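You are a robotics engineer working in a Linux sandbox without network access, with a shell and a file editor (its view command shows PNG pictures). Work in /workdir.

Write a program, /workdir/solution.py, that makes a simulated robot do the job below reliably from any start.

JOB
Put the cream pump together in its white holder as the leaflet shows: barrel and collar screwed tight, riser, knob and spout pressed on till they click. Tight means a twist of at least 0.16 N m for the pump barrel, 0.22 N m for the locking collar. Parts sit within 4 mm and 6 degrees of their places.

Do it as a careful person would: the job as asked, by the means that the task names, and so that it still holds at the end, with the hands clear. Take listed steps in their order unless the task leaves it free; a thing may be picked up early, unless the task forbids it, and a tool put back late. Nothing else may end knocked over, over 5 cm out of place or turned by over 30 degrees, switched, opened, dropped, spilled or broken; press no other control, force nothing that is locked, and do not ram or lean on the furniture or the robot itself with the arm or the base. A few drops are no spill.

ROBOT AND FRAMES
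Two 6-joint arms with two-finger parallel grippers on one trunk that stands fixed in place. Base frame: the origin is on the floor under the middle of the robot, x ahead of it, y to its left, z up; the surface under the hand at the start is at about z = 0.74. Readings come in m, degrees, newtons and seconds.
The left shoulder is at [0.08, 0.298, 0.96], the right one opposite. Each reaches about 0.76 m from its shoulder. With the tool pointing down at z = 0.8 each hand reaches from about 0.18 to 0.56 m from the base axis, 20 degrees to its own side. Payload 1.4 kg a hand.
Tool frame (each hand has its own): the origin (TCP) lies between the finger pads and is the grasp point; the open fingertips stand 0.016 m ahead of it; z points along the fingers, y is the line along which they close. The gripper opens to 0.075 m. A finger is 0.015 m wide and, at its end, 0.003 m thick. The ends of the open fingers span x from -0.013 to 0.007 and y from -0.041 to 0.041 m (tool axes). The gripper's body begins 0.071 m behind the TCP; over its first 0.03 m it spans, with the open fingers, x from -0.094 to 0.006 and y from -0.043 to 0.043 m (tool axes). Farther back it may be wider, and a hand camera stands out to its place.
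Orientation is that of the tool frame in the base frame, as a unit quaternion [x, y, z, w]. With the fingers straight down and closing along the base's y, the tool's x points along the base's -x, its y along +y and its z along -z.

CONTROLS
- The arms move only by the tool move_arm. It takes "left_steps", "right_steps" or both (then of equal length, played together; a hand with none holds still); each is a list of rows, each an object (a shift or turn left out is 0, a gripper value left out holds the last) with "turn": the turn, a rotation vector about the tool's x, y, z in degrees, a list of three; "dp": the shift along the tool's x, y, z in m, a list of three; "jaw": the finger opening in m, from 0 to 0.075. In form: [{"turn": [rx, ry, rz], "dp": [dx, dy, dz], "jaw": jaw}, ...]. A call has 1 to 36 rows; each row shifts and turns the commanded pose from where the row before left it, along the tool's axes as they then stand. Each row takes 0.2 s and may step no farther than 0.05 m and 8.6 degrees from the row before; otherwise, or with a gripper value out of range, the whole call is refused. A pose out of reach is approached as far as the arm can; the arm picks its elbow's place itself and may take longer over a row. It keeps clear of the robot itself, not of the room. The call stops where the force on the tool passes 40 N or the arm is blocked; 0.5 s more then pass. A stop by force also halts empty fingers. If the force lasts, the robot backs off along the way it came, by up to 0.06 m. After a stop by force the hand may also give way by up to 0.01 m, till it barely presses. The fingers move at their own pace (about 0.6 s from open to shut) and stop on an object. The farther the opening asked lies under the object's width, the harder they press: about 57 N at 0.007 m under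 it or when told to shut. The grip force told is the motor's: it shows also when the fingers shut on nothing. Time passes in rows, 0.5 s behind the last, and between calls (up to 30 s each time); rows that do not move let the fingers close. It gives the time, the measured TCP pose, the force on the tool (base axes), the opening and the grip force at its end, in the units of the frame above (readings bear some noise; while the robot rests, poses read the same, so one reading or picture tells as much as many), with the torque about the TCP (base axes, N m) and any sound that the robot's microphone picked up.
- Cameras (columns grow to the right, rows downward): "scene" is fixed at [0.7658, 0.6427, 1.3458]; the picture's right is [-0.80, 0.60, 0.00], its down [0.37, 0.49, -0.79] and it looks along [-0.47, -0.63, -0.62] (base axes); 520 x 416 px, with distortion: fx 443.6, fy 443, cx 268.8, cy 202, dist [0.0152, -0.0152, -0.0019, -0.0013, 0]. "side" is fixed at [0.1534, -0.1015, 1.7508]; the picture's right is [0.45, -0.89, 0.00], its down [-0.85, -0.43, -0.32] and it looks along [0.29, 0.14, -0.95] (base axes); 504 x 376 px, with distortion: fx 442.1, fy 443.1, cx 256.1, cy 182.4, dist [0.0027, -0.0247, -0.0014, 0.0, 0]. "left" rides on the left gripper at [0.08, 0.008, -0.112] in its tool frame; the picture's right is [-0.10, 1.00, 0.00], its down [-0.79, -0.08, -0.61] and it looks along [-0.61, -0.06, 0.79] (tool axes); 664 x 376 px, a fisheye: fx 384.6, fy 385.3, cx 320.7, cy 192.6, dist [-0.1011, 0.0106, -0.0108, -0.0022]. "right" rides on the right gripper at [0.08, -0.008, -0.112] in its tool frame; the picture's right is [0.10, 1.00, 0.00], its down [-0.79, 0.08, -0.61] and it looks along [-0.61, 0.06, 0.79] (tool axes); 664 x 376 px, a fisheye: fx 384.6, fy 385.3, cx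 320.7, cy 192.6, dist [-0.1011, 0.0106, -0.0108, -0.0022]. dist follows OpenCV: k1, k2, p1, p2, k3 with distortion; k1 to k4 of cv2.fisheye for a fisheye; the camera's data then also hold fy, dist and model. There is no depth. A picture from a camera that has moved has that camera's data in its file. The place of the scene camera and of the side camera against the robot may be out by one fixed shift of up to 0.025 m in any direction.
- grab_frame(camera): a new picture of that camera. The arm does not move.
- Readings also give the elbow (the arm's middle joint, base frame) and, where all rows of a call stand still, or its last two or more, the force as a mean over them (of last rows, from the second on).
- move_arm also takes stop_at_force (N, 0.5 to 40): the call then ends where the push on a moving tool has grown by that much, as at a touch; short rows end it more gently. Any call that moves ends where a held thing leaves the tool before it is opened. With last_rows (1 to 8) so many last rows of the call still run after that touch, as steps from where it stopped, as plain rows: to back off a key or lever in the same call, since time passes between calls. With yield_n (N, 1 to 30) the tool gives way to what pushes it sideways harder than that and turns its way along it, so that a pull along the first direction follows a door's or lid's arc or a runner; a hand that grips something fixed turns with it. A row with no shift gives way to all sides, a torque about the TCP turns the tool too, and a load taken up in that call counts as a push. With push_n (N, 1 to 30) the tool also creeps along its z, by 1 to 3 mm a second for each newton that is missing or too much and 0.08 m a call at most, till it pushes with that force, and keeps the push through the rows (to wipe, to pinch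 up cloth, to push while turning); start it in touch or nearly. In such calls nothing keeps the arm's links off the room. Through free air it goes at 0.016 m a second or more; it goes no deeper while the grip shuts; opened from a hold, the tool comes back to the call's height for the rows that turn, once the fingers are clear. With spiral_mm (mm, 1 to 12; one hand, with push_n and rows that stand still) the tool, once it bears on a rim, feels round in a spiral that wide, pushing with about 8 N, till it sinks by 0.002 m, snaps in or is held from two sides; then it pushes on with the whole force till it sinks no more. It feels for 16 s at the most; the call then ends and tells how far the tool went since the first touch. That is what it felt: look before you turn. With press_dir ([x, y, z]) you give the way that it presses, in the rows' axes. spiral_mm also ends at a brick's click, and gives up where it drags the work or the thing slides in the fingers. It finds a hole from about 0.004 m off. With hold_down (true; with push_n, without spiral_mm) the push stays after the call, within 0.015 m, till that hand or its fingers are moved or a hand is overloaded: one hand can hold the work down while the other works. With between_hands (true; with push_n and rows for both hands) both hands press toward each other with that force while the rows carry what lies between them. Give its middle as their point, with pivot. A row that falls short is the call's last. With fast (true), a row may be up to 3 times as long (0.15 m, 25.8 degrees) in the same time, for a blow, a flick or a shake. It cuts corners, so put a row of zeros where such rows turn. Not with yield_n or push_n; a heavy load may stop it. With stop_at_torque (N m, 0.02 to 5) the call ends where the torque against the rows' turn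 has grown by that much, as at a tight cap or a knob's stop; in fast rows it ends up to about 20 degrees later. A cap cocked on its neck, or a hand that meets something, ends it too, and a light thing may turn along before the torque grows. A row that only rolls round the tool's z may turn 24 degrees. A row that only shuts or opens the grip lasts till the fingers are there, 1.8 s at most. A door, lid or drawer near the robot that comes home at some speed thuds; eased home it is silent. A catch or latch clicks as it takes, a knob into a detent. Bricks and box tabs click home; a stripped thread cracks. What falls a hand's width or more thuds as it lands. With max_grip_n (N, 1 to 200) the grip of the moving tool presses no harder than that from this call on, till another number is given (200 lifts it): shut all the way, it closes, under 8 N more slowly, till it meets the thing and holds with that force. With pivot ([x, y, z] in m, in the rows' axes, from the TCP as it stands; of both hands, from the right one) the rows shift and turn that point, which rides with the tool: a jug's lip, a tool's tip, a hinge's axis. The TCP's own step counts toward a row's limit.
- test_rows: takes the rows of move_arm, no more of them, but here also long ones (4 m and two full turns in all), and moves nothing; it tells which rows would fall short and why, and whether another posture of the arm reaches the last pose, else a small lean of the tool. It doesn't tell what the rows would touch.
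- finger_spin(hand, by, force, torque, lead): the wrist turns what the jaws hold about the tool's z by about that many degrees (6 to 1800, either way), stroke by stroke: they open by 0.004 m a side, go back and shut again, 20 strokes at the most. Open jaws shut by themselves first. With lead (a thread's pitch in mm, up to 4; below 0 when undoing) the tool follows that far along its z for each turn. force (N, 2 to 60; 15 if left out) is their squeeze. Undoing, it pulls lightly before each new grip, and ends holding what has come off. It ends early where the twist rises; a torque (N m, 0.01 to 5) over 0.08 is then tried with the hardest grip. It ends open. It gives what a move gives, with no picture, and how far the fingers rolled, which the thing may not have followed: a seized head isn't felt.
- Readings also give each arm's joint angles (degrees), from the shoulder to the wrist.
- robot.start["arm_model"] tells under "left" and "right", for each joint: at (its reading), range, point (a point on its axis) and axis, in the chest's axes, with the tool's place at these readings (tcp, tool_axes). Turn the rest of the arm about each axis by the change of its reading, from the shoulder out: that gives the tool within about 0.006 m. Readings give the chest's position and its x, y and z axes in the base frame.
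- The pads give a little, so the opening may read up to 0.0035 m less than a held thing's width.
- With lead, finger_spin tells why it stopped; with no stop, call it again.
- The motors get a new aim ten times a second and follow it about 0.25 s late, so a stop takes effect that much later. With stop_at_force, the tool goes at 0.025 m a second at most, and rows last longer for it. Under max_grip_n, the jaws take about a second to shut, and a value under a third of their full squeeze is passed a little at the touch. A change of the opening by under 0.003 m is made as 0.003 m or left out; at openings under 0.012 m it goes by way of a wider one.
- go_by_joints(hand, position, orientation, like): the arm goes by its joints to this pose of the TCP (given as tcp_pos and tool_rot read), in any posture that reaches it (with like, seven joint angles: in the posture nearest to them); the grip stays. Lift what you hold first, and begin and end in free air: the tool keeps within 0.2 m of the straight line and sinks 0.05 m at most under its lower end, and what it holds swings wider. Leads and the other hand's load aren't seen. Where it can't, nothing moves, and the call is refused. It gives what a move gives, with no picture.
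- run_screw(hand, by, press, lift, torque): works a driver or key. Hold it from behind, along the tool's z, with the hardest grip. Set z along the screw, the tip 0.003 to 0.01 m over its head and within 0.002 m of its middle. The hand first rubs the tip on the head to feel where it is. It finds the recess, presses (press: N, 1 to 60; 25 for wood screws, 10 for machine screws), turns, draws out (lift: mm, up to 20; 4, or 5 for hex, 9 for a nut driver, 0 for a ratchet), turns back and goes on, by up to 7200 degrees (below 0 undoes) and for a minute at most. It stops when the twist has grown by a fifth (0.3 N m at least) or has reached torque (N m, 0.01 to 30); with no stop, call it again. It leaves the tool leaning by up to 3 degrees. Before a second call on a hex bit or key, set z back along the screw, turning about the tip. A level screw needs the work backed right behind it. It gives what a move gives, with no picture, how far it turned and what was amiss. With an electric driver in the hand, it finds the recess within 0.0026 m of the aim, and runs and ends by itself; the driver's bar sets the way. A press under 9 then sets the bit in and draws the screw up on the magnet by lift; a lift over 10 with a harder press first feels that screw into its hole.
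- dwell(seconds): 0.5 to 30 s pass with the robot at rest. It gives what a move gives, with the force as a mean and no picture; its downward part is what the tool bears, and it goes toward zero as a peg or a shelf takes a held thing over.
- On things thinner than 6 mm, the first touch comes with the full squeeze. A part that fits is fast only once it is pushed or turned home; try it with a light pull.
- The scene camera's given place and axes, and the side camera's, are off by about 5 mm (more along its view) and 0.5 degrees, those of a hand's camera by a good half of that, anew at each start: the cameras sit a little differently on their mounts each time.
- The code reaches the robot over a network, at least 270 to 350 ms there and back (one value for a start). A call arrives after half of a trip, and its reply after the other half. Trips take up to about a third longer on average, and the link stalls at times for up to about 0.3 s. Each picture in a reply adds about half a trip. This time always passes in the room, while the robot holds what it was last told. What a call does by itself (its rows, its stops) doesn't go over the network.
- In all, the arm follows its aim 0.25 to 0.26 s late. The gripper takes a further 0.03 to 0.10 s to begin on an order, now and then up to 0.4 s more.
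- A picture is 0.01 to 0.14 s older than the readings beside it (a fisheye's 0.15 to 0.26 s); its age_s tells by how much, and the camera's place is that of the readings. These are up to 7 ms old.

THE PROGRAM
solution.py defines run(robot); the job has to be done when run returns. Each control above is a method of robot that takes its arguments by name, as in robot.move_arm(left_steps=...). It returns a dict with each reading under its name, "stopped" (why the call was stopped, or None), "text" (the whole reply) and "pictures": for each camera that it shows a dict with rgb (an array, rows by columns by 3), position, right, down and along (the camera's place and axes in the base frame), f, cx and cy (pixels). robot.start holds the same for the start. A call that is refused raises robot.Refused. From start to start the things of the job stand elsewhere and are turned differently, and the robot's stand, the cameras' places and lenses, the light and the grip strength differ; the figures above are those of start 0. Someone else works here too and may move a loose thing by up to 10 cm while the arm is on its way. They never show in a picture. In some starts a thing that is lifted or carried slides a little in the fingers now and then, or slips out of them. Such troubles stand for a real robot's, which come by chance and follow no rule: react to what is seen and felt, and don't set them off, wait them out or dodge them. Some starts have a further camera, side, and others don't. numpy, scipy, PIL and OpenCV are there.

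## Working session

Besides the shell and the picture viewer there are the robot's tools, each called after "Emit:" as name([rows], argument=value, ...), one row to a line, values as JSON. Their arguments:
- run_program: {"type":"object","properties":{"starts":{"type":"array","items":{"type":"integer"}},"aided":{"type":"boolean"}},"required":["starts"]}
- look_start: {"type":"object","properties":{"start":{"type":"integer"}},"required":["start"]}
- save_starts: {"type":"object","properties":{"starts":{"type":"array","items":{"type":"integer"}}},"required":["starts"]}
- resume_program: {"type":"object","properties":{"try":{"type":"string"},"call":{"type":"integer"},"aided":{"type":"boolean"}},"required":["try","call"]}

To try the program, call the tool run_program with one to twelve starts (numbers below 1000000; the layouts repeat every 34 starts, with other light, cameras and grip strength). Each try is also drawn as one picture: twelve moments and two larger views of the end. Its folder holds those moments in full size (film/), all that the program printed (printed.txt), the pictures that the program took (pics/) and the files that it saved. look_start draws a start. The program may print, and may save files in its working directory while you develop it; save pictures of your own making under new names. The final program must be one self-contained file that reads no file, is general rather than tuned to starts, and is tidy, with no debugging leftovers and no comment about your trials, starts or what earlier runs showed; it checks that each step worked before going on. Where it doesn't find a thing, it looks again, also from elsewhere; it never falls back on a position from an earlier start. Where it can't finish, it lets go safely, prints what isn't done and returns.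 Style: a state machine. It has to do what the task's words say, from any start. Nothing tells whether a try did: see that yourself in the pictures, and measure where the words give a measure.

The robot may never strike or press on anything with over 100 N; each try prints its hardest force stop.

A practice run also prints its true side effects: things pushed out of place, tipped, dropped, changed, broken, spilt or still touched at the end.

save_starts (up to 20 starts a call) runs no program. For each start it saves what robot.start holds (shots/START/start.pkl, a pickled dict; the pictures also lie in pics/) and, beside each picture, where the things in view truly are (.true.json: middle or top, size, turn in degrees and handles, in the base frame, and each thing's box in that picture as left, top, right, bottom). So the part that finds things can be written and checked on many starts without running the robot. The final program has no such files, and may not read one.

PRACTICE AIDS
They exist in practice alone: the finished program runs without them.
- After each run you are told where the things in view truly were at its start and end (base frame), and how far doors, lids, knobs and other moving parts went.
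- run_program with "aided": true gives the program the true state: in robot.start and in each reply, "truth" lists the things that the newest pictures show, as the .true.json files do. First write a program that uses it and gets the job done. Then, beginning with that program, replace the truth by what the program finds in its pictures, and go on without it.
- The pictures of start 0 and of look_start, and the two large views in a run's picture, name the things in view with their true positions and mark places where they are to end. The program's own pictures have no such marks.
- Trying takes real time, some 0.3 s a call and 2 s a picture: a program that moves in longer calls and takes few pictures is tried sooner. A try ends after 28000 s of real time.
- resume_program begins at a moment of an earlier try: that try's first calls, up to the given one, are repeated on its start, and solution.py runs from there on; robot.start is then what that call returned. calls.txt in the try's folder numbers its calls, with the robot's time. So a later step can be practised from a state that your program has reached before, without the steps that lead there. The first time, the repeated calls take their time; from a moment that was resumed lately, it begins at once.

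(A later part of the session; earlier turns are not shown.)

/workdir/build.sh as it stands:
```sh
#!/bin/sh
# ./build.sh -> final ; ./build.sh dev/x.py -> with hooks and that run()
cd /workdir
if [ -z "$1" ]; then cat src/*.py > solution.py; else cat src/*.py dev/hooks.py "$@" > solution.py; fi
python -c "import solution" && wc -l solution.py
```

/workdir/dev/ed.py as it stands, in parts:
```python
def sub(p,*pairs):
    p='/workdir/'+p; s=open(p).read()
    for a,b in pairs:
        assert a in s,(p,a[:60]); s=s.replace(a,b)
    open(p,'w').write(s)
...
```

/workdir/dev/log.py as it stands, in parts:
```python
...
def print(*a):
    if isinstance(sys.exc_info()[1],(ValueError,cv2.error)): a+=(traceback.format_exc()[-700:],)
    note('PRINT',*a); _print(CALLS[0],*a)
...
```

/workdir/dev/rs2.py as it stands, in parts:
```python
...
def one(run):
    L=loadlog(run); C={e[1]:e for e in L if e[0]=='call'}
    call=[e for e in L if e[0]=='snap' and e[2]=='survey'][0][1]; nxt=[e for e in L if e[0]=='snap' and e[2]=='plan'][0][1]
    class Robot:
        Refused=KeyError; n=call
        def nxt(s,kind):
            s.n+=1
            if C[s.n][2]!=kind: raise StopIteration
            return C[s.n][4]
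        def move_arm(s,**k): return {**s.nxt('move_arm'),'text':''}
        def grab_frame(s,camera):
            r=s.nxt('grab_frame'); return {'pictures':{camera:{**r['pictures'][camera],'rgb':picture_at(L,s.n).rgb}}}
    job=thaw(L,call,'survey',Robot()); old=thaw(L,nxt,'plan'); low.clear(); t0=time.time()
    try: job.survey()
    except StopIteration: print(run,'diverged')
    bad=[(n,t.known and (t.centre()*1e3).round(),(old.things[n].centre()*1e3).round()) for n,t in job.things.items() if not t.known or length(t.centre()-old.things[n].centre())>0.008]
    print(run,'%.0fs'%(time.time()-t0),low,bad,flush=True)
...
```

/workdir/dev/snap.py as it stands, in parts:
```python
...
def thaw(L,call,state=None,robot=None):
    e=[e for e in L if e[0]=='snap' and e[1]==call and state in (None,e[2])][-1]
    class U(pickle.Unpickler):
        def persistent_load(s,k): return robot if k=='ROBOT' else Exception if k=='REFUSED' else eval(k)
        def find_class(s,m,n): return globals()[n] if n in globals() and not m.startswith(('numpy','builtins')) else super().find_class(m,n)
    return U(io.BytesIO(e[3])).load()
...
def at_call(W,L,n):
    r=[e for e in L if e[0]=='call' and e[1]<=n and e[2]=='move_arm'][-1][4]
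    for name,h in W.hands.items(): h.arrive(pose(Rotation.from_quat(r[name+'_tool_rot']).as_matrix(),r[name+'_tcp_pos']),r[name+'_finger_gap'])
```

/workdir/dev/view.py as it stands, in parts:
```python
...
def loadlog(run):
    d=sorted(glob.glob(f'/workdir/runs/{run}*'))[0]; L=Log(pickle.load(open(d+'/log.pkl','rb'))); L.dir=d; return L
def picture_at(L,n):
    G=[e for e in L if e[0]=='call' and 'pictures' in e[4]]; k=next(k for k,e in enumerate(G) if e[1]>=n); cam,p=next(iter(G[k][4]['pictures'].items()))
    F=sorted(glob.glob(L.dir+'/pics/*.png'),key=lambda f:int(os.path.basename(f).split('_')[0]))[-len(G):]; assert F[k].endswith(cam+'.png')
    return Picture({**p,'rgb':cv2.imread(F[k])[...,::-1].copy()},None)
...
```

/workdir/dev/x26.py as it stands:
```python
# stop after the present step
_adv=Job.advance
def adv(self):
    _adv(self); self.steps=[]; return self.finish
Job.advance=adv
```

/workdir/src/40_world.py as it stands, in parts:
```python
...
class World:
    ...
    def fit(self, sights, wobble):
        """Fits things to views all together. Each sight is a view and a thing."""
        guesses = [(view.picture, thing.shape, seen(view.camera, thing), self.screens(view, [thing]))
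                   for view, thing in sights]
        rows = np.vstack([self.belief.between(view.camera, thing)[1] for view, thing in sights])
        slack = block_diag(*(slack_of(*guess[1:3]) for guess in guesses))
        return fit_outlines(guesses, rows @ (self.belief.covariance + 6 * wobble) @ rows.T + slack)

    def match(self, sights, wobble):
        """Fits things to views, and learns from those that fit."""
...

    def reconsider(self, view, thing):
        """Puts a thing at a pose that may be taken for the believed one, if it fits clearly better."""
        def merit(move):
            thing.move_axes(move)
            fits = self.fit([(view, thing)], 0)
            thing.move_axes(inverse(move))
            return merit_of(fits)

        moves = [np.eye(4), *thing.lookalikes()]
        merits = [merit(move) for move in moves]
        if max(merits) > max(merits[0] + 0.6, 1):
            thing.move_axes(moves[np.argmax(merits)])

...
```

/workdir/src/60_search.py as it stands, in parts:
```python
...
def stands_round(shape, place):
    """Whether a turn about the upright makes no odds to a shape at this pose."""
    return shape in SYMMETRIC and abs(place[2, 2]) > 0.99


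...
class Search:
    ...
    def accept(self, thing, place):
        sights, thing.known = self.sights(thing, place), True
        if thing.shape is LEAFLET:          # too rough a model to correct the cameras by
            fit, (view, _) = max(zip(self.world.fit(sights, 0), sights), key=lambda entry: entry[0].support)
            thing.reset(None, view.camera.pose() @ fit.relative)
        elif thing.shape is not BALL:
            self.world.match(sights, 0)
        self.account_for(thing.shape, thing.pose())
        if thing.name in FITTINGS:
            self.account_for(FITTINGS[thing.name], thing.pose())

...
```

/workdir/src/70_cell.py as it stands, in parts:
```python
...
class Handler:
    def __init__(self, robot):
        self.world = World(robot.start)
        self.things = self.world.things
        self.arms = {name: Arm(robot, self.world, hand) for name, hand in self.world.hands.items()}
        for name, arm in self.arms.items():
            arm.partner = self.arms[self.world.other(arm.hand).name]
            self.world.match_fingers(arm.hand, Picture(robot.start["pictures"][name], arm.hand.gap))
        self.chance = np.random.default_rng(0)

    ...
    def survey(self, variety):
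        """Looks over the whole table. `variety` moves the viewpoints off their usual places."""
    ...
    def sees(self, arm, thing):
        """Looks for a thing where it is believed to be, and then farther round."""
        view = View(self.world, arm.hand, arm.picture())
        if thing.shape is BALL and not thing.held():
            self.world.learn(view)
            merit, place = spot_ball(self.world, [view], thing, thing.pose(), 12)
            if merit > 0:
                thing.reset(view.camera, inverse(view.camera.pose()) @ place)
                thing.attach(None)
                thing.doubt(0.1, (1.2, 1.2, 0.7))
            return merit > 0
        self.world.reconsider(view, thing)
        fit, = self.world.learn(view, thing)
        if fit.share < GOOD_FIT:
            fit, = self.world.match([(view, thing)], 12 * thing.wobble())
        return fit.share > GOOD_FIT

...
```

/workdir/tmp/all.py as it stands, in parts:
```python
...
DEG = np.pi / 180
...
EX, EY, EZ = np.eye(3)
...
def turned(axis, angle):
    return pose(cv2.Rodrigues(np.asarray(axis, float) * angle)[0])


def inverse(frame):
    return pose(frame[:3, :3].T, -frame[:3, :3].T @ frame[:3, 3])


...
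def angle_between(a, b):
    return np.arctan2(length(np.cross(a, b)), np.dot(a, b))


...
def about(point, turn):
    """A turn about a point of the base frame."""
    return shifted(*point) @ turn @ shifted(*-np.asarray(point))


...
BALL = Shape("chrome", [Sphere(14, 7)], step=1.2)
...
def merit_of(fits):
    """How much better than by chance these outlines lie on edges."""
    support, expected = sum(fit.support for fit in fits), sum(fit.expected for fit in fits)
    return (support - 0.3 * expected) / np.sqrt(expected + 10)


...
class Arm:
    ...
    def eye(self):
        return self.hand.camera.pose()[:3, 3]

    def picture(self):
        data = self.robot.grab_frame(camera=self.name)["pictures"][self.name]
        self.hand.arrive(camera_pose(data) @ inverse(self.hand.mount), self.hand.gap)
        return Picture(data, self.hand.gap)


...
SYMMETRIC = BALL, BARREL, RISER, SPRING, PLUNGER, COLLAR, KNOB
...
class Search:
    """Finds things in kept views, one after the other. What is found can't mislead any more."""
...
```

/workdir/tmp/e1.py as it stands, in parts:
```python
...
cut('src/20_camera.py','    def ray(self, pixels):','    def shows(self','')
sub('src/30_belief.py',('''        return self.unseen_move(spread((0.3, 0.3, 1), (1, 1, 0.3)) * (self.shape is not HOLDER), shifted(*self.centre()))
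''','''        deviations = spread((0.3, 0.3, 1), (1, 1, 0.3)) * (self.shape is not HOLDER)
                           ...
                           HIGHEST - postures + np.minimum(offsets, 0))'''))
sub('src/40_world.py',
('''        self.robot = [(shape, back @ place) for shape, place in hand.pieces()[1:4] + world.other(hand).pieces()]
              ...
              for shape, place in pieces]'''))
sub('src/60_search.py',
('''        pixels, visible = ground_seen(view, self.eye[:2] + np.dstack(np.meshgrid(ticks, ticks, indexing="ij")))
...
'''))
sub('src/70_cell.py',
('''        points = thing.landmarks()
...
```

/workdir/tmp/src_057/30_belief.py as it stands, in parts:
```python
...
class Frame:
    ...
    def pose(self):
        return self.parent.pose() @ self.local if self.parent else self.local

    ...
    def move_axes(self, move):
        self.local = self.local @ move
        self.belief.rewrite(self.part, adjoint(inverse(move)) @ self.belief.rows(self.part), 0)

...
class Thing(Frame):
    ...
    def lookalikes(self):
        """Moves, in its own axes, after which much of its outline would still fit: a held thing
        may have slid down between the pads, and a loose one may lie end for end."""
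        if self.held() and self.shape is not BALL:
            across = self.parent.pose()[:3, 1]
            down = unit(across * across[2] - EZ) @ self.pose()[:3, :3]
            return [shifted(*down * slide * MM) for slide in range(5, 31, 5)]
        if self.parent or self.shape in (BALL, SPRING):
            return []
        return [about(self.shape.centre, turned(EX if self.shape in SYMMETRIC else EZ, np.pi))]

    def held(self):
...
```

```bash
cd /workdir && cp -r src tmp/src_060 && cd dev && python - <<'EOF'
from ed import sub
sub('src/30_belief.py',('''        return [about(self.shape.centre, turned(EX if self.shape in SYMMETRIC else EZ, np.pi))]
''','''        if self.shape not in SYMMETRIC:
            return [about(self.shape.centre, turned(EZ, np.pi))]
        pivots = [self.shape.centre, EZ * self.shape.solids[0].height / 2]
        return [about(pivot, turned(EX, np.pi)) for pivot in pivots[:2 - stands_round(self.shape, self.pose())]]
'''))
sub('src/40_world.py',('''    def reconsider(self, view, thing):''','''    def reconsider(self, thing, *views):'''),
('''            fits = self.fit([(view, thing)], 0)
            thing.move_axes(inverse(move))''','''            fits = self.fit([(view, thing) for view in views], 0)
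            thing.move_axes(inverse(move))'''))
sub('src/70_cell.py',('self.world.reconsider(view, thing)','self.world.reconsider(thing, view)'))
sub('src/60_search.py',('''        elif thing.shape is not BALL:
            self.world.match(sights, 0)
''','''        elif thing.shape is not BALL:
            if thing.shape in SYMMETRIC and not stands_round(thing.shape, place):
                self.world.reconsider(thing, *(view for view, _ in sights))
            self.world.match(sights, 0)
'''))
EOF
cat > e2.py <<'EOF'
"e2.py RUN CALL: replay survey, print reconsider merits"
from snap import *
def replay(run,call):
    L=loadlog(run); C={e[1]:e for e in L if e[0]=='call'}
    if call is None: call=[e for e in L if e[0]=='snap' and e[2]=='survey'][0][1]
    class Robot:
        Refused=KeyError; n=call
        def nxt(s,kind):
            s.n+=1
            if C[s.n][2]!=kind: raise StopIteration
            return C[s.n][4]
        def move_arm(s,**k): return {**s.nxt('move_arm'),'text':''}
        def grab_frame(s,camera):
            r=s.nxt('grab_frame'); return {'pictures':{camera:{**r['pictures'][camera],'rgb':picture_at(L,s.n).rgb}}}
    job=thaw(L,call,'survey',Robot()); print(run,call)
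    try: job.survey()
    except StopIteration: print('diverged')
_r=World.reconsider
def rec(w,t,*views):
    def merit(move):
        t.move_axes(move); f=w.fit([(v,t) for v in views],0); t.move_axes(inverse(move)); return merit_of(f)
    print('  ',t.name,'t%.0f'%(angle_between(t.pose()[:3,2],EZ)/DEG),len(views),np.round([merit(m) for m in [np.eye(4),*t.lookalikes()]],2),flush=True); _r(w,t,*views)
World.reconsider=rec
for a in sys.argv[1:]:
    r,_,c=a.partition('@'); replay(r,int(c) if c else None)
EOF
(python e2.py 060_start171@311 060_start171@593 060_start171@852 > ../tmp/o1.txt 2>&1 &) ; python e2.py 055_start149 055_start154 055_start157 055_start158 051_start113 > ../tmp/o2.txt 2>&1; cat ../tmp/o1.txt ../tmp/o2.txt; awk 'length>110' ../src/*.py
```

```text
060_start171 311
   riser t156 7 [3.91 2.3  5.16]
060_start171 593
   riser t89 9 [3.83 2.84 5.1 ]
060_start171 852
   riser t91 8 [4.13 2.76 5.74]
055_start149 4
   barrel t90 6 [3.97 2.31 2.32]
055_start154 4
   barrel t90 6 [ 1.57  0.14 -0.23]
   spring t90 8 [1.35]
055_start157 4
   barrel t90 8 [4.45 2.53 1.45]
   spring t90 7 [3.62]
055_start158 4
   barrel t90 5 [4.68 2.09 2.66]
051_start113 4
   barrel t90 5 [ 2.76  2.39 -0.6 ]
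   plunger t96 6 [5.03 0.53 1.78]
        return [about(pivot, turned(EX, np.pi)) for pivot in pivots[:2 - stands_round(self.shape, self.pose())]]
```

```bash
cd /workdir/dev && python - <<'EOF'
from ed import sub
sub('src/30_belief.py',('''        pivots = [self.shape.centre, EZ * self.shape.solids[0].height / 2]
        return [about(pivot, turned(EX, np.pi)) for pivot in pivots[:2 - stands_round(self.shape, self.pose())]]
''','''        pivots = [self.shape.centre]
        if not stands_round(self.shape, self.pose()):
            pivots.append(EZ * self.shape.solids[0].height / 2)
        return [about(pivot, turned(EX, np.pi)) for pivot in pivots]
'''))
EOF
cd /workdir && awk 'length>110' src/*.py
./build.sh dev/log.py && cd dev && time python mock.py 032_start34 | tail -15; cd /workdir && dev/r.sh 059_start171 311 survey dev/x26.py
```

```text
2984 solution.py
The body is in place.
The first ball is in place.
The second ball is in place.
The barrel is in place.
The riser is in place.
The spring is in place.
The plunger is in place.
The cover is in place.
The collar is in place.
The knob is in place.
The spout is in place.
The pump is together.
032_start34 478 44s 
2990 solution.py
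real	0m44.397s
user	0m43.336s
sys	0m1.029s
```

Emit:
resume_program(try="059_start171", call=311)

```text
start 171: the program ran to its end; ended at 822 s after 109 calls; force stops 0; side effects: none; picture: runs/061_start171/film.png
truly, at the start (base frame, m): valve body middle [0.315, 0.19, 0.766], turned -165.0 degrees; valve ball middle [0.352, 0.359, 0.755], turned -92.0 degrees; valve ball middle [0.297, 0.274, 0.747], turned -29.0 degrees; return spring middle [0.452, 0.234, 0.775], turned 152.0 degrees; pump plunger middle [0.657, 0.212, 0.777], turned 141.0 degrees; cover plate middle [0.358, -0.433, 0.751], turned -155.0 degrees; pump barrel middle [0.347, -0.005, 0.76], turned -97.0 degrees; riser tube middle [0.476, -0.263, 0.808], turned -87.0 degrees; locking collar middle [0.389, -0.105, 0.75], turned 8.0 degrees; pump knob middle [0.437, -0.177, 0.76], turned -9.0 degrees; pump spout middle [0.48, -0.338, 0.779], turned -87.0 degrees; drying board middle [0.441, 0.262, 0.752], turned -88.0 degrees; drying board middle [0.426, -0.266, 0.76], turned -87.0 degrees; yellow price ticket middle [0.45, -0.729, 0.77], turned -90.0 degrees
truly, at the end (base frame, m): valve body middle [0.487, 0.001, 0.768], turned -90.0 degrees; return spring middle [0.452, 0.234, 0.775], turned 152.0 degrees; pump plunger middle [0.657, 0.212, 0.777], turned 141.0 degrees; cover plate middle [0.358, -0.433, 0.751], turned -155.0 degrees; pump barrel middle [0.487, 0.03, 0.819], turned -164.0 degrees; riser tube middle [0.487, -0.034, 0.835], turned -139.0 degrees; locking collar middle [0.389, -0.105, 0.75], turned 8.0 degrees; pump knob middle [0.437, -0.177, 0.76], turned -9.0 degrees; pump spout middle [0.48, -0.338, 0.779], turned -87.0 degrees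; green plug middle [0.3, 0.558, 0.747], turned -90.0 degrees; blue plug middle [0.342, 0.628, 0.747], turned -90.0 degrees; yellow plug middle [0.426, 0.628, 0.747], turned -90.0 degrees; drying board middle [0.441, 0.262, 0.752], turned -88.0 degrees; drying board middle [0.426, -0.266, 0.76], turned -87.0 degrees; yellow price ticket middle [0.45, -0.729, 0.77], turned -90.0 degrees
417 The riser is in place.
420 The pump is together.
```

```bash
cd /workdir && ./build.sh dev/log.py && grep -c "RESUME=('" solution.py; df -h /workdir | tail -1
```

```text
2984 solution.py
0
/dev/vda        252G   15G   67G  18% /
```

Emit:
run_program(starts=[164,173,177,178,179,180,181,182,183,184])

```text
start 164: the program ran to its end; ended at 1752 s after 987 calls; force stops 0; side effects: none; picture: runs/062_start164/film.png
truly, at the start (base frame, m): valve body middle [0.595, 0.481, 0.76], turned 8.0 degrees; valve ball middle [0.402, 0.286, 0.755], turned 125.0 degrees; valve ball middle [0.394, 0.215, 0.755], turned 110.0 degrees; return spring middle [0.574, -0.018, 0.767], turned 4.0 degrees; pump plunger middle [0.578, 0.112, 0.777], turned 175.0 degrees; cover plate middle [0.364, -0.173, 0.754], turned -44.0 degrees; pump barrel middle [0.33, 0.035, 0.76], turned -170.0 degrees; riser tube middle [0.474, -0.184, 0.808], turned -86.0 degrees; locking collar middle [0.512, -0.317, 0.755], turned 40.0 degrees; pump knob middle [0.681, -0.175, 0.752], turned -44.0 degrees; pump spout middle [0.48, -0.259, 0.779], turned -86.0 degrees; drying board middle [0.462, 0.27, 0.752], turned -88.0 degrees; yellow price ticket middle [0.45, -0.679, 0.77], turned -90.0 degrees; drying board middle [0.424, -0.188, 0.76], turned -86.0 degrees; green price ticket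 middle [0.45, -0.742, 0.77], turned -90.0 degrees; lane divider middle [0.548, -0.679, 0.769], turned -90.0 degrees
truly, at the end (base frame, m): valve body middle [0.489, 0.052, 0.768], turned -90.0 degrees; return spring middle [0.49, 0.08, 0.805], turned -6.0 degrees; pump plunger middle [0.489, 0.08, 0.87], turned -165.0 degrees; cover plate middle [0.489, 0.05, 0.851], turned -91.0 degrees; pump barrel middle [0.489, 0.081, 0.819], turned 120.0 degrees; riser tube middle [0.489, 0.017, 0.835], turned -69.0 degrees; locking collar middle [0.489, 0.081, 0.867], turned 156.0 degrees; pump knob middle [0.489, 0.08, 0.91], turned -3.0 degrees; pump spout middle [0.464, 0.016, 0.897], turned -90.0 degrees; green plug middle [0.3, 0.608, 0.747], turned -90.0 degrees; red plug middle [0.384, 0.608, 0.747], turned -90.0 degrees; blue plug middle [0.342, 0.678, 0.747], turned -90.0 degrees; yellow price ticket middle [0.45, -0.679, 0.77], turned -90.0 degrees; yellow plug middle [0.426, 0.678, 0.747], turned -90.0 degrees; drying board middle [0.462, 0.27, 0.752], turned -88.0 degrees; green price ticket middle [0.45, -0.742, 0.77], turned -90.0 degrees
55 Setback: missed the body.
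128 The body is in place.
160 The first ball is in place.
193 The second ball is in place.
351 The barrel is in place.
407 The riser is in place.
466 The spring is in place.
512 The plunger is in place.
524 Setback: the cover slipped out of the fingers.
653 The cover is in place.
806 Setback: missed the collar.
867 The collar is in place.
927 The knob is in place.
985 The spout is in place.
987 The pump is together.

start 173: the program ran to its end; ended at 1558 s after 910 calls; force stops 0; side effects: none; picture: runs/062_start173/film.png
truly, at the start (base frame, m): valve body middle [0.698, 0.368, 0.76], turned 70.0 degrees; valve ball middle [0.507, 0.213, 0.755], turned 92.0 degrees; valve ball middle [0.451, 0.115, 0.764], turned 22.0 degrees; return spring middle [0.602, 0.351, 0.767], turned -8.0 degrees; pump plunger middle [0.296, 0.294, 0.777], turned -149.0 degrees; cover plate middle [0.469, -0.379, 0.746], turned 24.0 degrees; pump barrel middle [0.548, 0.136, 0.76], turned -115.0 degrees; riser tube middle [0.438, -0.18, 0.808], turned -89.0 degrees; locking collar middle [0.355, 0.105, 0.75], turned 91.0 degrees; pump knob middle [0.567, -0.027, 0.752], turned 143.0 degrees; pump spout middle [0.439, -0.255, 0.779], turned -89.0 degrees; drying board middle [0.448, 0.295, 0.752], turned -90.0 degrees; drying board middle [0.388, -0.18, 0.76], turned -89.0 degrees; yellow price ticket middle [0.45, -0.679, 0.77], turned -90.0 degrees; green plug middle [0.3, 0.608, 0.747], turned -90.0 degrees; red plug middle [0.384, 0.608, 0.747], turned -90.0 degrees
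truly, at the end (base frame, m): valve body middle [0.488, 0.052, 0.768], turned -90.0 degrees; valve ball middle [0.488, 0.081, 0.769], turned -91.0 degrees; valve ball middle [0.488, 0.017, 0.763], turned -103.0 degrees; return spring middle [0.49, 0.081, 0.805], turned -56.0 degrees; pump plunger middle [0.488, 0.08, 0.87], turned 108.0 degrees; cover plate middle [0.488, 0.05, 0.851], turned -92.0 degrees; pump barrel middle [0.488, 0.081, 0.819], turned 38.0 degrees; riser tube middle [0.489, 0.017, 0.835], turned -43.0 degrees; locking collar middle [0.488, 0.081, 0.867], turned 111.0 degrees; pump knob middle [0.488, 0.08, 0.91], turned 111.0 degrees; pump spout middle [0.464, 0.017, 0.897], turned -90.0 degrees; green plug middle [0.3, 0.608, 0.747], turned -90.0 degrees; red plug middle [0.384, 0.608, 0.747], turned -90.0 degrees; blue plug middle [0.342, 0.678, 0.747], turned -90.0 degrees; yellow price ticket middle [0.45, -0.679, 0.77], turned -90.0 degrees; yellow plug middle [0.426, 0.678, 0.747], turned -90.0 degrees
132 The body is in place.
171 The first ball is in place.
193 The second ball is in place.
349 The barrel is in place.
405 The riser is in place.
452 The spring is in place.
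495 The plunger is in place.
602 The cover is in place.
789 The collar is in place.
866 The knob is in place.
908 The spout is in place.
910 The pump is together.

start 177: the program ran to its end; ended at 1652 s after 954 calls; force stops 0; side effects: none; picture: runs/062_start177/film.png
truly, at the start (base frame, m): valve body middle [0.298, 0.166, 0.76], turned 93.0 degrees; valve ball middle [0.411, 0.109, 0.755], turned -117.0 degrees; valve ball middle [0.393, 0.19, 0.755], turned 60.0 degrees; return spring middle [0.321, 0.056, 0.752], turned -91.0 degrees; pump plunger middle [0.391, 0.314, 0.777], turned 126.0 degrees; cover plate middle [0.42, -0.252, 0.754], turned -46.0 degrees; pump barrel middle [0.347, -0.099, 0.76], turned 24.0 degrees; riser tube middle [0.534, -0.342, 0.808], turned -102.0 degrees; locking collar middle [0.607, -0.124, 0.75], turned 81.0 degrees; pump knob middle [0.523, -0.274, 0.76], turned -89.0 degrees; pump spout middle [0.519, -0.415, 0.779], turned -102.0 degrees; drying board middle [0.485, -0.331, 0.76], turned -102.0 degrees; drying board middle [0.455, 0.145, 0.752], turned -91.0 degrees
truly, at the end (base frame, m): valve body middle [0.489, -0.099, 0.768], turned -90.0 degrees; return spring middle [0.49, -0.07, 0.805], turned 145.0 degrees; pump plunger middle [0.489, -0.07, 0.87], turned 128.0 degrees; cover plate middle [0.488, -0.1, 0.851], turned -91.0 degrees; pump barrel middle [0.489, -0.07, 0.819], turned 180.0 degrees; riser tube middle [0.489, -0.134, 0.835], turned -76.0 degrees; locking collar middle [0.489, -0.07, 0.867], turned 39.0 degrees; pump knob middle [0.489, -0.07, 0.91], turned -19.0 degrees; pump spout middle [0.464, -0.133, 0.897], turned -91.0 degrees; green plug middle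 [0.3, 0.458, 0.747], turned -90.0 degrees; blue plug middle [0.342, 0.528, 0.747], turned -90.0 degrees; red plug middle [0.384, 0.458, 0.747], turned -90.0 degrees; yellow plug middle [0.426, 0.528, 0.747], turned -90.0 degrees; drying board middle [0.485, -0.331, 0.76], turned -102.0 degrees
74 The body is in place.
104 The first ball is in place.
143 The second ball is in place.
302 The barrel is in place.
357 The riser is in place.
412 The spring is in place.
455 The plunger is in place.
566 The cover is in place.
744 The collar is in place.
749 Setback: the knob is not where it was.
841 The knob is in place.
952 The spout is in place.
954 The pump is together.

start 178: the program ran to its end; ended at 1573 s after 965 calls; force stops 0; side effects: none; picture: runs/062_start178/film.png
truly, at the start (base frame, m): valve body middle [0.517, 0.389, 0.76], turned 36.0 degrees; valve ball middle [0.214, 0.234, 0.747], turned 22.0 degrees; valve ball middle [0.399, -0.014, 0.755], turned -93.0 degrees; return spring middle [0.285, -0.02, 0.767], turned 162.0 degrees; pump plunger middle [0.219, 0.286, 0.75], turned -105.0 degrees; cover plate middle [0.327, -0.206, 0.751], turned -147.0 degrees; pump barrel middle [0.501, 0.101, 0.764], turned -73.0 degrees; riser tube middle [0.443, -0.319, 0.808], turned -84.0 degrees; locking collar middle [0.484, -0.255, 0.758], turned 147.0 degrees; pump knob middle [0.35, -0.296, 0.76], turned 28.0 degrees; pump spout middle [0.452, -0.393, 0.779], turned -84.0 degrees; drying board middle [0.372, 0.182, 0.752], turned -95.0 degrees; drying board middle [0.394, -0.324, 0.76], turned -84.0 degrees; leaflet middle [0.674, -0.025, 0.873], turned -87.0 degrees
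truly, at the end (base frame, m): valve body middle [0.388, -0.048, 0.768], turned -90.0 degrees; valve ball middle [0.387, -0.083, 0.763], turned 42.0 degrees; valve ball middle [0.389, -0.019, 0.769], turned -112.0 degrees; return spring middle [0.389, -0.018, 0.805], turned 116.0 degrees; pump plunger middle [0.388, -0.019, 0.87], turned 124.0 degrees; cover plate middle [0.388, -0.05, 0.851], turned -91.0 degrees; pump barrel middle [0.388, -0.019, 0.819], turned -116.0 degrees; riser tube middle [0.388, -0.083, 0.835], turned -54.0 degrees; locking collar middle [0.388, -0.019, 0.867], turned 102.0 degrees; pump knob middle [0.388, -0.019, 0.91], turned 2.0 degrees; pump spout middle [0.364, -0.084, 0.897], turned -89.0 degrees; green plug middle [0.2, 0.508, 0.747], turned -90.0 degrees; red plug middle [0.284, 0.508, 0.747], turned -90.0 degrees; blue plug middle [0.242, 0.578, 0.747], turned -90.0 degrees; yellow plug middle [0.326, 0.578, 0.747], turned -90.0 degrees; drying board middle [0.394, -0.324, 0.76], turned -84.0 degrees
109 The body is in place.
134 The first ball is in place.
160 The second ball is in place.
393 The barrel is in place.
435 The riser is in place.
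478 The spring is in place.
549 The plunger is in place.
619 The cover is in place.
786 The collar is in place.
849 The knob is in place.
865 Setback: out of the right arm's reach.
963 The spout is in place.
965 The pump is together.

start 179: the program ran to its end; ended at 1446 s after 904 calls; force stops 0; side effects: none; picture: runs/062_start179/film.png
truly, at the start (base frame, m): valve body middle [0.301, 0.231, 0.768], turned -55.0 degrees; valve ball middle [0.435, -0.055, 0.755], turned 130.0 degrees; valve ball middle [0.556, 0.242, 0.747], turned 117.0 degrees; return spring middle [0.353, 0.019, 0.767], turned 96.0 degrees; pump plunger middle [0.35, -0.119, 0.777], turned 116.0 degrees; cover plate middle [0.55, -0.442, 0.751], turned 6.0 degrees; pump barrel middle [0.555, -0.038, 0.76], turned -179.0 degrees; riser tube middle [0.472, -0.321, 0.808], turned -100.0 degrees; locking collar middle [0.286, -0.117, 0.75], turned -2.0 degrees; pump knob middle [0.258, -0.365, 0.752], turned 87.0 degrees; pump spout middle [0.46, -0.395, 0.779], turned -100.0 degrees; drying board middle [0.396, 0.196, 0.752], turned -79.0 degrees; drying board middle [0.423, -0.313, 0.76], turned -100.0 degrees; red plug middle [0.334, 0.458, 0.747], turned -90.0 degrees; green plug middle [0.25, 0.458, 0.747], turned -90.0 degrees; yellow price ticket middle [0.4, -0.829, 0.77], turned -90.0 degrees
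truly, at the end (base frame, m): valve body middle [0.438, -0.099, 0.768], turned -90.0 degrees; valve ball middle [0.439, -0.069, 0.769], turned 48.0 degrees; valve ball middle [0.438, -0.133, 0.763], turned 62.0 degrees; return spring middle [0.437, -0.069, 0.805], turned 87.0 degrees; pump plunger middle [0.439, -0.069, 0.87], turned 58.0 degrees; cover plate middle [0.438, -0.1, 0.851], turned -92.0 degrees; pump barrel middle [0.438, -0.07, 0.819], turned -101.0 degrees; riser tube middle [0.438, -0.134, 0.835], turned -78.0 degrees; locking collar middle [0.438, -0.07, 0.867], turned -98.0 degrees; pump knob middle [0.439, -0.069, 0.91], turned -142.0 degrees; pump spout middle [0.414, -0.133, 0.897], turned -91.0 degrees; green plug middle [0.25, 0.458, 0.747], turned -90.0 degrees; blue plug middle [0.292, 0.528, 0.747], turned -90.0 degrees; red plug middle [0.334, 0.458, 0.747], turned -90.0 degrees; yellow plug middle [0.376, 0.528, 0.747], turned -90.0 degrees; drying board middle [0.423, -0.313, 0.76], turned -100.0 degrees
106 The body is in place.
134 The first ball is in place.
171 The second ball is in place.
343 The barrel is in place.
384 The riser is in place.
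446 The spring is in place.
502 The plunger is in place.
595 The cover is in place.
768 The collar is in place.
831 The knob is in place.
902 The spout is in place.
904 The pump is together.

start 180: the program ran to its end; ended at 1324 s after 832 calls; force stops 0; side effects: none; picture: runs/062_start180/film.png
truly, at the start (base frame, m): valve body middle [0.305, -0.037, 0.764], turned -106.0 degrees; valve ball middle [0.224, 0.274, 0.755], turned -48.0 degrees; valve ball middle [0.372, 0.19, 0.755], turned 119.0 degrees; return spring middle [0.528, 0.353, 0.767], turned -76.0 degrees; pump plunger middle [0.207, 0.022, 0.777], turned -5.0 degrees; cover plate middle [0.6, -0.343, 0.746], turned -178.0 degrees; pump barrel middle [0.499, 0.116, 0.76], turned 72.0 degrees; riser tube middle [0.386, -0.237, 0.808], turned -86.0 degrees; locking collar middle [0.247, -0.401, 0.75], turned -154.0 degrees; pump knob middle [0.232, -0.318, 0.757], turned 19.0 degrees; pump spout middle [0.391, -0.312, 0.779], turned -86.0 degrees; drying board middle [0.336, -0.24, 0.76], turned -86.0 degrees; red plug middle [0.284, 0.558, 0.747], turned -90.0 degrees; drying board middle [0.307, 0.277, 0.752], turned -87.0 degrees; green plug middle [0.2, 0.558, 0.747], turned -90.0 degrees; yellow plug middle [0.326, 0.628, 0.747], turned -90.0 degrees
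truly, at the end (base frame, m): valve body middle [0.388, 0.002, 0.768], turned -90.0 degrees; pump plunger middle [0.389, 0.031, 0.87], turned -52.0 degrees; cover plate middle [0.388, 0.0, 0.851], turned -92.0 degrees; pump barrel middle [0.388, 0.031, 0.819], turned 106.0 degrees; riser tube middle [0.388, -0.033, 0.835], turned -77.0 degrees; locking collar middle [0.388, 0.031, 0.867], turned -25.0 degrees; pump knob middle [0.389, 0.031, 0.91], turned -36.0 degrees; pump spout middle [0.364, -0.034, 0.897], turned -89.0 degrees; green plug middle [0.2, 0.558, 0.747], turned -90.0 degrees; red plug middle [0.284, 0.558, 0.747], turned -90.0 degrees; blue plug middle [0.242, 0.628, 0.747], turned -90.0 degrees; yellow plug middle [0.326, 0.628, 0.747], turned -90.0 degrees; drying board middle [0.308, 0.277, 0.752], turned -87.0 degrees; yellow price ticket middle [0.35, -0.729, 0.77], turned -90.0 degrees; drying board middle [0.336, -0.24, 0.76], turned -86.0 degrees; lane divider middle [0.448, -0.729, 0.769], turned -90.0 degrees
101 The body is in place.
126 The first ball is in place.
171 The second ball is in place.
333 The barrel is in place.
392 The riser is in place.
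457 The spring is in place.
502 The plunger is in place.
568 The cover is in place.
736 The collar is in place.
790 The knob is in place.
830 The spout is in place.
832 The pump is together.

start 181: the program ran to its end; ended at 1444 s after 816 calls; force stops 0; side effects: none; picture: runs/062_start181/film.png
truly, at the start (base frame, m): valve body middle [0.228, -0.122, 0.76], turned -129.0 degrees; valve ball middle [0.395, -0.069, 0.755], turned 106.0 degrees; valve ball middle [0.4, 0.186, 0.755], turned 28.0 degrees; return spring middle [0.215, 0.177, 0.767], turned 159.0 degrees; pump plunger middle [0.286, -0.062, 0.75], turned 35.0 degrees; cover plate middle [0.235, -0.418, 0.754], turned -163.0 degrees; pump barrel middle [0.22, 0.026, 0.76], turned -43.0 degrees; riser tube middle [0.393, -0.358, 0.808], turned -91.0 degrees; locking collar middle [0.522, -0.205, 0.75], turned 134.0 degrees; pump knob middle [0.608, -0.385, 0.752], turned -156.0 degrees; pump spout middle [0.392, -0.433, 0.779], turned -91.0 degrees; drying board middle [0.419, 0.164, 0.752], turned -76.0 degrees; drying board middle [0.343, -0.356, 0.76], turned -91.0 degrees
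truly, at the end (base frame, m): valve body middle [0.388, -0.099, 0.768], turned -90.0 degrees; valve ball middle [0.389, -0.069, 0.769], turned 117.0 degrees; return spring middle [0.388, -0.069, 0.805], turned -36.0 degrees; pump plunger middle [0.389, -0.07, 0.87], turned -11.0 degrees; cover plate middle [0.389, -0.1, 0.851], turned -92.0 degrees; pump barrel middle [0.388, -0.07, 0.819], turned -107.0 degrees; riser tube middle [0.388, -0.134, 0.835], turned -62.0 degrees; locking collar middle [0.388, -0.07, 0.867], turned 140.0 degrees; pump knob middle [0.389, -0.07, 0.91], turned -116.0 degrees; pump spout middle [0.364, -0.133, 0.897], turned -90.0 degrees; red plug middle [0.284, 0.458, 0.747], turned -90.0 degrees; green plug middle [0.2, 0.458, 0.747], turned -90.0 degrees; blue plug middle [0.242, 0.528, 0.747], turned -90.0 degrees; yellow plug middle [0.326, 0.528, 0.747], turned -90.0 degrees; drying board middle [0.343, -0.357, 0.76], turned -91.0 degrees; drying board middle [0.419, 0.164, 0.752], turned -76.0 degrees
107 The body is in place.
137 The first ball is in place.
165 The second ball is in place.
308 The barrel is in place.
352 The riser is in place.
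423 The spring is in place.
492 The plunger is in place.
564 The cover is in place.
721 The collar is in place.
780 The knob is in place.
814 The spout is in place.
816 The pump is together.

start 182: the program ran to its end; ended at 2096 s after 1179 calls; force stops 0; side effects: none; picture: runs/062_start182/film.png
truly, at the start (base frame, m): valve body middle [0.322, 0.273, 0.766], turned -61.0 degrees; valve ball middle [0.583, 0.31, 0.747], turned 70.0 degrees; valve ball middle [0.53, 0.259, 0.755], turned 3.0 degrees; return spring middle [0.571, 0.075, 0.767], turned -87.0 degrees; pump plunger middle [0.634, 0.386, 0.777], turned -135.0 degrees; cover plate middle [0.31, -0.34, 0.751], turned 73.0 degrees; pump barrel middle [0.314, -0.029, 0.76], turned -48.0 degrees; riser tube middle [0.486, -0.253, 0.808], turned -91.0 degrees; locking collar middle [0.643, -0.331, 0.75], turned 34.0 degrees; pump knob middle [0.559, -0.116, 0.752], turned 26.0 degrees; pump spout middle [0.486, -0.328, 0.779], turned -91.0 degrees; green plug middle [0.3, 0.558, 0.747], turned -90.0 degrees; red plug middle [0.384, 0.558, 0.747], turned -90.0 degrees; blue plug middle [0.342, 0.628, 0.747], turned -90.0 degrees; drying board middle [0.436, -0.253, 0.76], turned -91.0 degrees; yellow plug middle [0.426, 0.628, 0.747], turned -90.0 degrees
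truly, at the end (base frame, m): valve body middle [0.489, 0.002, 0.768], turned -90.0 degrees; return spring middle [0.49, 0.032, 0.805], turned -74.0 degrees; pump plunger middle [0.489, 0.031, 0.87], turned -170.0 degrees; cover plate middle [0.488, 0.002, 0.851], turned -90.0 degrees; pump barrel middle [0.489, 0.031, 0.819], turned -163.0 degrees; riser tube middle [0.489, -0.033, 0.835], turned -87.0 degrees; locking collar middle [0.489, 0.031, 0.867], turned 94.0 degrees; pump knob middle [0.489, 0.031, 0.91], turned 30.0 degrees; pump spout middle [0.464, -0.034, 0.897], turned -89.0 degrees; green plug middle [0.3, 0.558, 0.747], turned -90.0 degrees; red plug middle [0.384, 0.558, 0.747], turned -90.0 degrees; blue plug middle [0.342, 0.628, 0.747], turned -90.0 degrees; yellow plug middle [0.426, 0.628, 0.747], turned -90.0 degrees; drying board middle [0.436, -0.253, 0.76], turned -91.0 degrees; yellow price ticket middle [0.45, -0.729, 0.77], turned -90.0 degrees; drying board middle [0.448, 0.245, 0.752], turned -90.0 degrees
111 The body is in place.
143 The first ball is in place.
178 The second ball is in place.
363 The barrel is in place.
417 The riser is in place.
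424 Setback: the spring is not where it was.
467 Setback: the spring is not where it was.
549 Setback: the spring is not on its seat.
637 The spring is in place.
681 The plunger is in place.
808 The cover is in place.
1050 The collar is in place.
1112 The knob is in place.
1177 The spout is in place.
1179 The pump is together.

start 183: the program ran to its end; ended at 1515 s after 918 calls; force stops 0; side effects: none; picture: runs/062_start183/film.png
truly, at the start (base frame, m): valve body middle [0.555, 0.352, 0.765], turned 101.0 degrees; valve ball middle [0.358, 0.29, 0.747], turned -177.0 degrees; valve ball middle [0.346, 0.206, 0.747], turned -81.0 degrees; return spring middle [0.64, -0.07, 0.767], turned 147.0 degrees; pump plunger middle [0.635, 0.371, 0.777], turned -137.0 degrees; cover plate middle [0.38, -0.273, 0.753], turned -3.0 degrees; pump barrel middle [0.441, -0.117, 0.76], turned -133.0 degrees; riser tube middle [0.548, -0.3, 0.808], turned -90.0 degrees; locking collar middle [0.34, -0.031, 0.75], turned -87.0 degrees; pump knob middle [0.487, -0.445, 0.752], turned -75.0 degrees; pump spout middle [0.549, -0.375, 0.779], turned -90.0 degrees; drying board middle [0.515, 0.175, 0.752], turned -84.0 degrees; drying board middle [0.498, -0.3, 0.76], turned -90.0 degrees; green plug middle [0.35, 0.508, 0.747], turned -90.0 degrees; red plug middle [0.434, 0.508, 0.747], turned -90.0 degrees; blue plug middle [0.392, 0.578, 0.747], turned -90.0 degrees
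truly, at the end (base frame, m): valve body middle [0.539, -0.049, 0.768], turned -90.0 degrees; valve ball middle [0.538, -0.084, 0.763], turned 85.0 degrees; valve ball middle [0.538, -0.02, 0.769], turned -102.0 degrees; return spring middle [0.539, -0.019, 0.805], turned 138.0 degrees; pump plunger middle [0.539, -0.019, 0.87], turned -168.0 degrees; cover plate middle [0.538, -0.05, 0.851], turned -91.0 degrees; pump barrel middle [0.538, -0.02, 0.819], turned 177.0 degrees; riser tube middle [0.539, -0.084, 0.835], turned -60.0 degrees; locking collar middle [0.538, -0.02, 0.867], turned 171.0 degrees; pump knob middle [0.539, -0.019, 0.91], turned 19.0 degrees; pump spout middle [0.514, -0.083, 0.897], turned -90.0 degrees; green plug middle [0.35, 0.508, 0.747], turned -90.0 degrees; blue plug middle [0.392, 0.578, 0.747], turned -90.0 degrees; red plug middle [0.434, 0.508, 0.747], turned -90.0 degrees; yellow plug middle [0.476, 0.578, 0.747], turned -90.0 degrees; drying board middle [0.498, -0.3, 0.76], turned -90.0 degrees
105 The body is in place.
131 The first ball is in place.
166 The second ball is in place.
358 The barrel is in place.
421 The riser is in place.
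469 The spring is in place.
517 The plunger is in place.
600 The cover is in place.
795 The collar is in place.
859 The knob is in place.
916 The spout is in place.
918 The pump is together.

start 184: the program ran to its end; ended at 1516 s after 824 calls; force stops 0; side effects: none; picture: runs/062_start184/film.png
truly, at the start (base frame, m): valve body middle [0.282, -0.036, 0.76], turned -28.0 degrees; valve ball middle [0.41, 0.132, 0.755], turned -83.0 degrees; valve ball middle [0.442, 0.107, 0.755], turned -70.0 degrees; return spring middle [0.549, -0.123, 0.767], turned 133.0 degrees; pump plunger middle [0.371, 0.182, 0.785], turned 75.0 degrees; cover plate middle [0.565, -0.229, 0.746], turned -68.0 degrees; pump barrel middle [0.568, 0.193, 0.76], turned 81.0 degrees; riser tube middle [0.433, -0.376, 0.808], turned -95.0 degrees; locking collar middle [0.32, -0.18, 0.75], turned -138.0 degrees; pump knob middle [0.458, -0.201, 0.752], turned -30.0 degrees; pump spout middle [0.426, -0.451, 0.779], turned -95.0 degrees; drying board middle [0.382, 0.158, 0.752], turned -94.0 degrees; drying board middle [0.383, -0.371, 0.76], turned -95.0 degrees; red plug middle [0.334, 0.458, 0.747], turned -90.0 degrees; green plug middle [0.25, 0.458, 0.747], turned -90.0 degrees
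truly, at the end (base frame, m): valve body middle [0.438, -0.099, 0.768], turned -90.0 degrees; valve ball middle [0.438, -0.07, 0.769], turned 15.0 degrees; valve ball middle [0.438, -0.133, 0.763], turned 37.0 degrees; return spring middle [0.439, -0.07, 0.805], turned 124.0 degrees; pump plunger middle [0.438, -0.069, 0.87], turned -17.0 degrees; cover plate middle [0.438, -0.1, 0.851], turned -92.0 degrees; pump barrel middle [0.438, -0.07, 0.819], turned 69.0 degrees; riser tube middle [0.438, -0.134, 0.835], turned -67.0 degrees; locking collar middle [0.438, -0.07, 0.867], turned 151.0 degrees; pump knob middle [0.438, -0.069, 0.91], turned -17.0 degrees; pump spout middle [0.414, -0.133, 0.897], turned -91.0 degrees; drying board middle [0.383, -0.371, 0.76], turned -95.0 degrees; drying board middle [0.382, 0.158, 0.752], turned -94.0 degrees
76 The body is in place.
104 The first ball is in place.
138 The second ball is in place.
179 Setback: the barrel slipped out of the fingers.
377 The barrel is in place.
419 The riser is in place.
464 The spring is in place.
505 The plunger is in place.
581 The cover is in place.
735 The collar is in place.
786 The knob is in place.
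822 The spout is in place.
824 The pump is together.
```

```bash
cd /workdir; cp -r src tmp/src_062; n(){ awk -v a=$2 -v b=$3 '$1>=a && $1<=b' runs/062_start$1/notes.txt | grep -v "^[0-9]*      " | cut -c1-175; echo; }; n 164 40 60; n 164 790 830; n 178 849 880; n 182 417 640
```

```text
44 == plan body t=107 cpu=92 mem=263
44   plan body [602. 484. 761.] t0 y9 | left cost 3.0 at [35.  0. 33.] tilt 40>40 seat
44 == fetch body t=107 cpu=100 mem=263
46     look l body 0.69/60 body [599. 483. 762.] t1 y9
48     look l body 0.64/112 body [599. 483. 762.] t0 y9
50     look l body 0.66/126 body [599. 483. 762.] t0 y9
55 PRINT Setback: missed the body.
55 == recover body t=152 cpu=101 mem=263
55 == survey body t=152 cpu=101 mem=263

806 PRINT Setback: missed the collar.
806 == recover collar t=1450 cpu=216 mem=308
806 == check collar t=1450 cpu=216 mem=308
809   < watch right True
810     look r barrel 0.65/8 collar 0.59/48 [-0.5 -0.6  0.  -0.3 -0.1 91.1]
811   < watch right True
812     look r barrel 0.66/9 collar 0.55/40 [ 0.9 -0.7 -0.  -0.3 -0.2 90.9]
813   < watch right True
814     look r barrel 0.60/12 collar 0.61/33 [-1.1 -1.   0.  -0.2  0.4 90.1]
814   < measure True [-1.1 -1.  -0.  -0.2  0.4  2.5] strain [ 0.8 -1.4  0.7] F [-0.  1.  2.] gap 75.0
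814 == regrip collar t=1473 cpu=220 mem=308
817     look l collar 0.62/34 collar [495.  78. 869.] t2 y138
819     look l collar 0.52/46 collar [495.  78. 869.] t2 y139
821     look l collar 0.48/46 collar [495.  79. 870.] t2 y139
823   < grip strain [-0.1 -0.  -0.6] F [ 6. -3.  2.] gap 47.6 off [ 0.1 -0.3  0.1  0.3  0.1  1.1]
823 == fasten collar t=1494 cpu=221 mem=308

849     look r plunger 0.57/8 knob 0.66/43 [-0.6 -1.2 -0.   0.4 -0.3 65.3]
849   < measure True [-0.6 -1.2  0.   0.4 -0.3 -0.2] strain [-0.1  0.1  0.4] F [-1. -1.  4.] gap 74.9
849 == advance knob t=1340 cpu=182 mem=283
849 PRINT The knob is in place.
849 == plan spout t=1340 cpu=182 mem=283
849   plan spout [ 451. -396.  779.] t0 y-84 | right cost 1.2 at [ 0.  0. 17.] tilt 20>20 seat
849 == fetch spout t=1340 cpu=184 mem=285
852     look r spout 0.66/50 spout [ 452. -395.  779.] t0 y-85
854     look r spout 0.56/76 spout [ 452. -395.  778.] t1 y-85
856     look r spout 0.55/86 spout [ 452. -395.  778.] t1 y-85
857   < grip strain [ 0.6 -0.7 -0.5] F [-5.  3.  2.] gap 23.4 off [ 0.1  0.  -0.1 -0.1  0.4  1.2]
859     look r spout 0.51/67 [ 137.8 -106.9   -8.6    4.4    0.7   30.2]
859 == insert spout t=1356 cpu=185 mem=285
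861     look r spout 0.56/65 [ 139.2 -109.8   -4.     3.4    0.6   30.3]
861 == enter spout t=1360 cpu=185 mem=285
862     look r riser 0.59/25 spout 0.55/65 [  4.    0.5   1.4  -1.6  -0.1 138.3]
864   < watch left True
865     look l riser 0.59/24 spout 0.74/23 [ 13.1   4.3  -0.9  -0.9   0.3 143.2]
865 PRINT Setback: out of the right arm's reach.
865 == recover spout t=1373 cpu=187 mem=285
867     look r spout 0.59/68 [-140.2  107.    -5.6    2.8   -0.1   27.1]
879     look r spout 0.67/54 spout [ 452. -396.  779.] t0 y-84
879 == survey spout t=1392 cpu=188 mem=285

417     look l body 0.47/39 riser 0.51/46 [-0.3  0.1 -0.  35.3 -0.1 27.5]
417   < measure True [-0.3  0.1  0.   0.3 -0.1  1.1] strain [0.3 0.3 0.1] F [-1.  0. -3.] gap 32.0
417 == advance riser t=702 cpu=127 mem=277
417 PRINT The riser is in place.
417 == plan spring t=702 cpu=127 mem=277
417   plan spring [580.  76. 767.] t0 y-164 | left cost 1.8 at [ 0.  0. 45.] tilt 40>40 seat
417 == fetch spring t=702 cpu=128 mem=277
421     look l spring 0.32/21 spring [580.  76. 767.] t0 y-164
421     NOT SEEN
423   < watch left True
424     look l spring 0.41/37 spring [580.  76. 767.] t0 y-164
424     NOT SEEN
424 PRINT Setback: the spring is not where it was.
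424 == recover spring t=726 cpu=130 mem=277
424 == survey spring t=726 cpu=130 mem=277
462 == plan spring t=829 cpu=149 mem=298
462   plan spring [579.  75. 767.] t0 y-115 | left cost 1.8 at [ 0.  0. 45.] tilt 40>40 seat
462 == fetch spring t=829 cpu=150 mem=298
464     look l spring 0.31/20 spring [579.  75. 767.] t0 y-115
464     NOT SEEN
466   < watch left True
467     look l spring 0.41/36 spring [579.  75. 767.] t0 y-115
467     NOT SEEN
467 PRINT Setback: the spring is not where it was.
467 == recover spring t=861 cpu=151 mem=298
467 == survey spring t=861 cpu=151 mem=298
543 == plan spring t=1080 cpu=200 mem=307
543   plan spring [ 694. -460.  752.] t90 y0 | left cost 1.8 at [ 0.  0. 45.] tilt 80>40 seat
543 == check spring t=1080 cpu=200 mem=307
544   < watch left True
545     look l barrel 0.59/116 barrel [495.  30. 819.] t0 y-90
546   < watch left True
547     look l barrel 0.63/124 barrel [495.  29. 819.] t0 y-90
548   < watch left True
549     look l barrel 0.46/133 barrel [495.  30. 819.] t0 y-90
549   < measure False [0. 0. 0. 0. 0. 0.] strain [-0.   0.7 -0.4] F [-1.  0.  2.] gap 74.8
549 PRINT Setback: the spring is not on its seat.
549 == recover spring t=1118 cpu=203 mem=307
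549 == survey spring t=1118 cpu=203 mem=307
587 == plan spring t=1217 cpu=224 mem=309
587   plan spring [578.  76. 767.] t0 y0 | left cost 1.8 at [ 0.  0. 45.] tilt 40>40 seat
587 == fetch spring t=1217 cpu=225 mem=309
589     look l spring 0.38/22 spring [578.  76. 767.] t0 y0
589     NOT SEEN
591   < watch left True
592     look l spring 0.43/37 spring [579.  74. 767.] t1 y-0
596     look l spring 0.32/52 spring [579.  74. 767.] t1 y-0
598     look l spring 0.43/54 spring [578.  74. 768.] t0 y-0
599   < grip strain [ 0.5 -0.3 -0.9] F [-6.  2.  2.] gap 22.4 off [-0.2 -0.2 -0.   0.1 -0.1  1. ]
601     look l spring 0.39/38 [ -54.3 -131.2   19.7   28.2   -0.    38.8]
601     NOT SEEN
601 == insert spring t=1268 cpu=228 mem=309
603     look l spring 0.37/41 [ -54.3 -131.2   19.7   28.2   -0.    38.8]
603     NOT SEEN
603 == enter spring t=1272 cpu=229 mem=309
604     look l barrel 0.40/58 spring 0.36/40 [ -0.6   0.  103.5   1.3  -1.3 121.1]
605   < watch right True
606     look r barrel 0.50/73 spring 0.43/22 [ -0.7  -2.9 103.4   1.   -2.3 124. ]
608     look l barrel 0.37/68 spring 0.46/27 [ -2.3  -0.7 103.8   1.3   0.  108.1]
609     look r barrel 0.44/74 spring 0.43/17 [ -2.2   0.  103.8   0.8  -0.8 108.1]
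612     look l barrel 0.38/66 spring 0.44/28 [ -0.1   0.1 104.2   0.5  -0.5 107.6]
613     look r barrel 0.47/74 spring 0.49/16 [ -0.1   0.9 104.2   0.3  -0.9 107.7]
616   < align None [ 0.  -0.2  0.   0.6  0.2 99.3] strain [0.2 0.1 0.1] F [-4.  2. -3.] gap 22.4
616   < offer None [ 0.  -0.2  0.   0.6  0.2 99.3] strain [0.2 0.1 0.1] F [-4.  2. -3.] gap 22.4
631   < lower True [-0.1 -0.4  0.   1.6 -0.8 64.9] strain [ 1.2 -0.5  2.9] F [-1. -0.  2.] gap 22.4
631 == fasten spring t=1305 cpu=231 mem=309
631 == check spring t=1305 cpu=231 mem=309
636   < watch left True
637     look l barrel 0.57/117 barrel [495.  29. 819.] t0 y-90
637   < measure True [-0. -0. -0. -0.  0. -0.] strain [0.1 0.8 0.1] F [-0. -1.  2.] gap 75.2
637 == advance spring t=1323 cpu=232 mem=309
637 PRINT The spring is in place.
637 == plan plunger t=1323 cpu=232 mem=309
637   plan plunger [645. 389. 779.] t1 y-84 | left cost 2.2 at [ 0.  0. 53.] tilt 41>40 seat
637 == fetch plunger t=1323 cpu=234 mem=311
640     look l plunger 0.48/36 plunger [644. 389. 779.] t2 y-84
```

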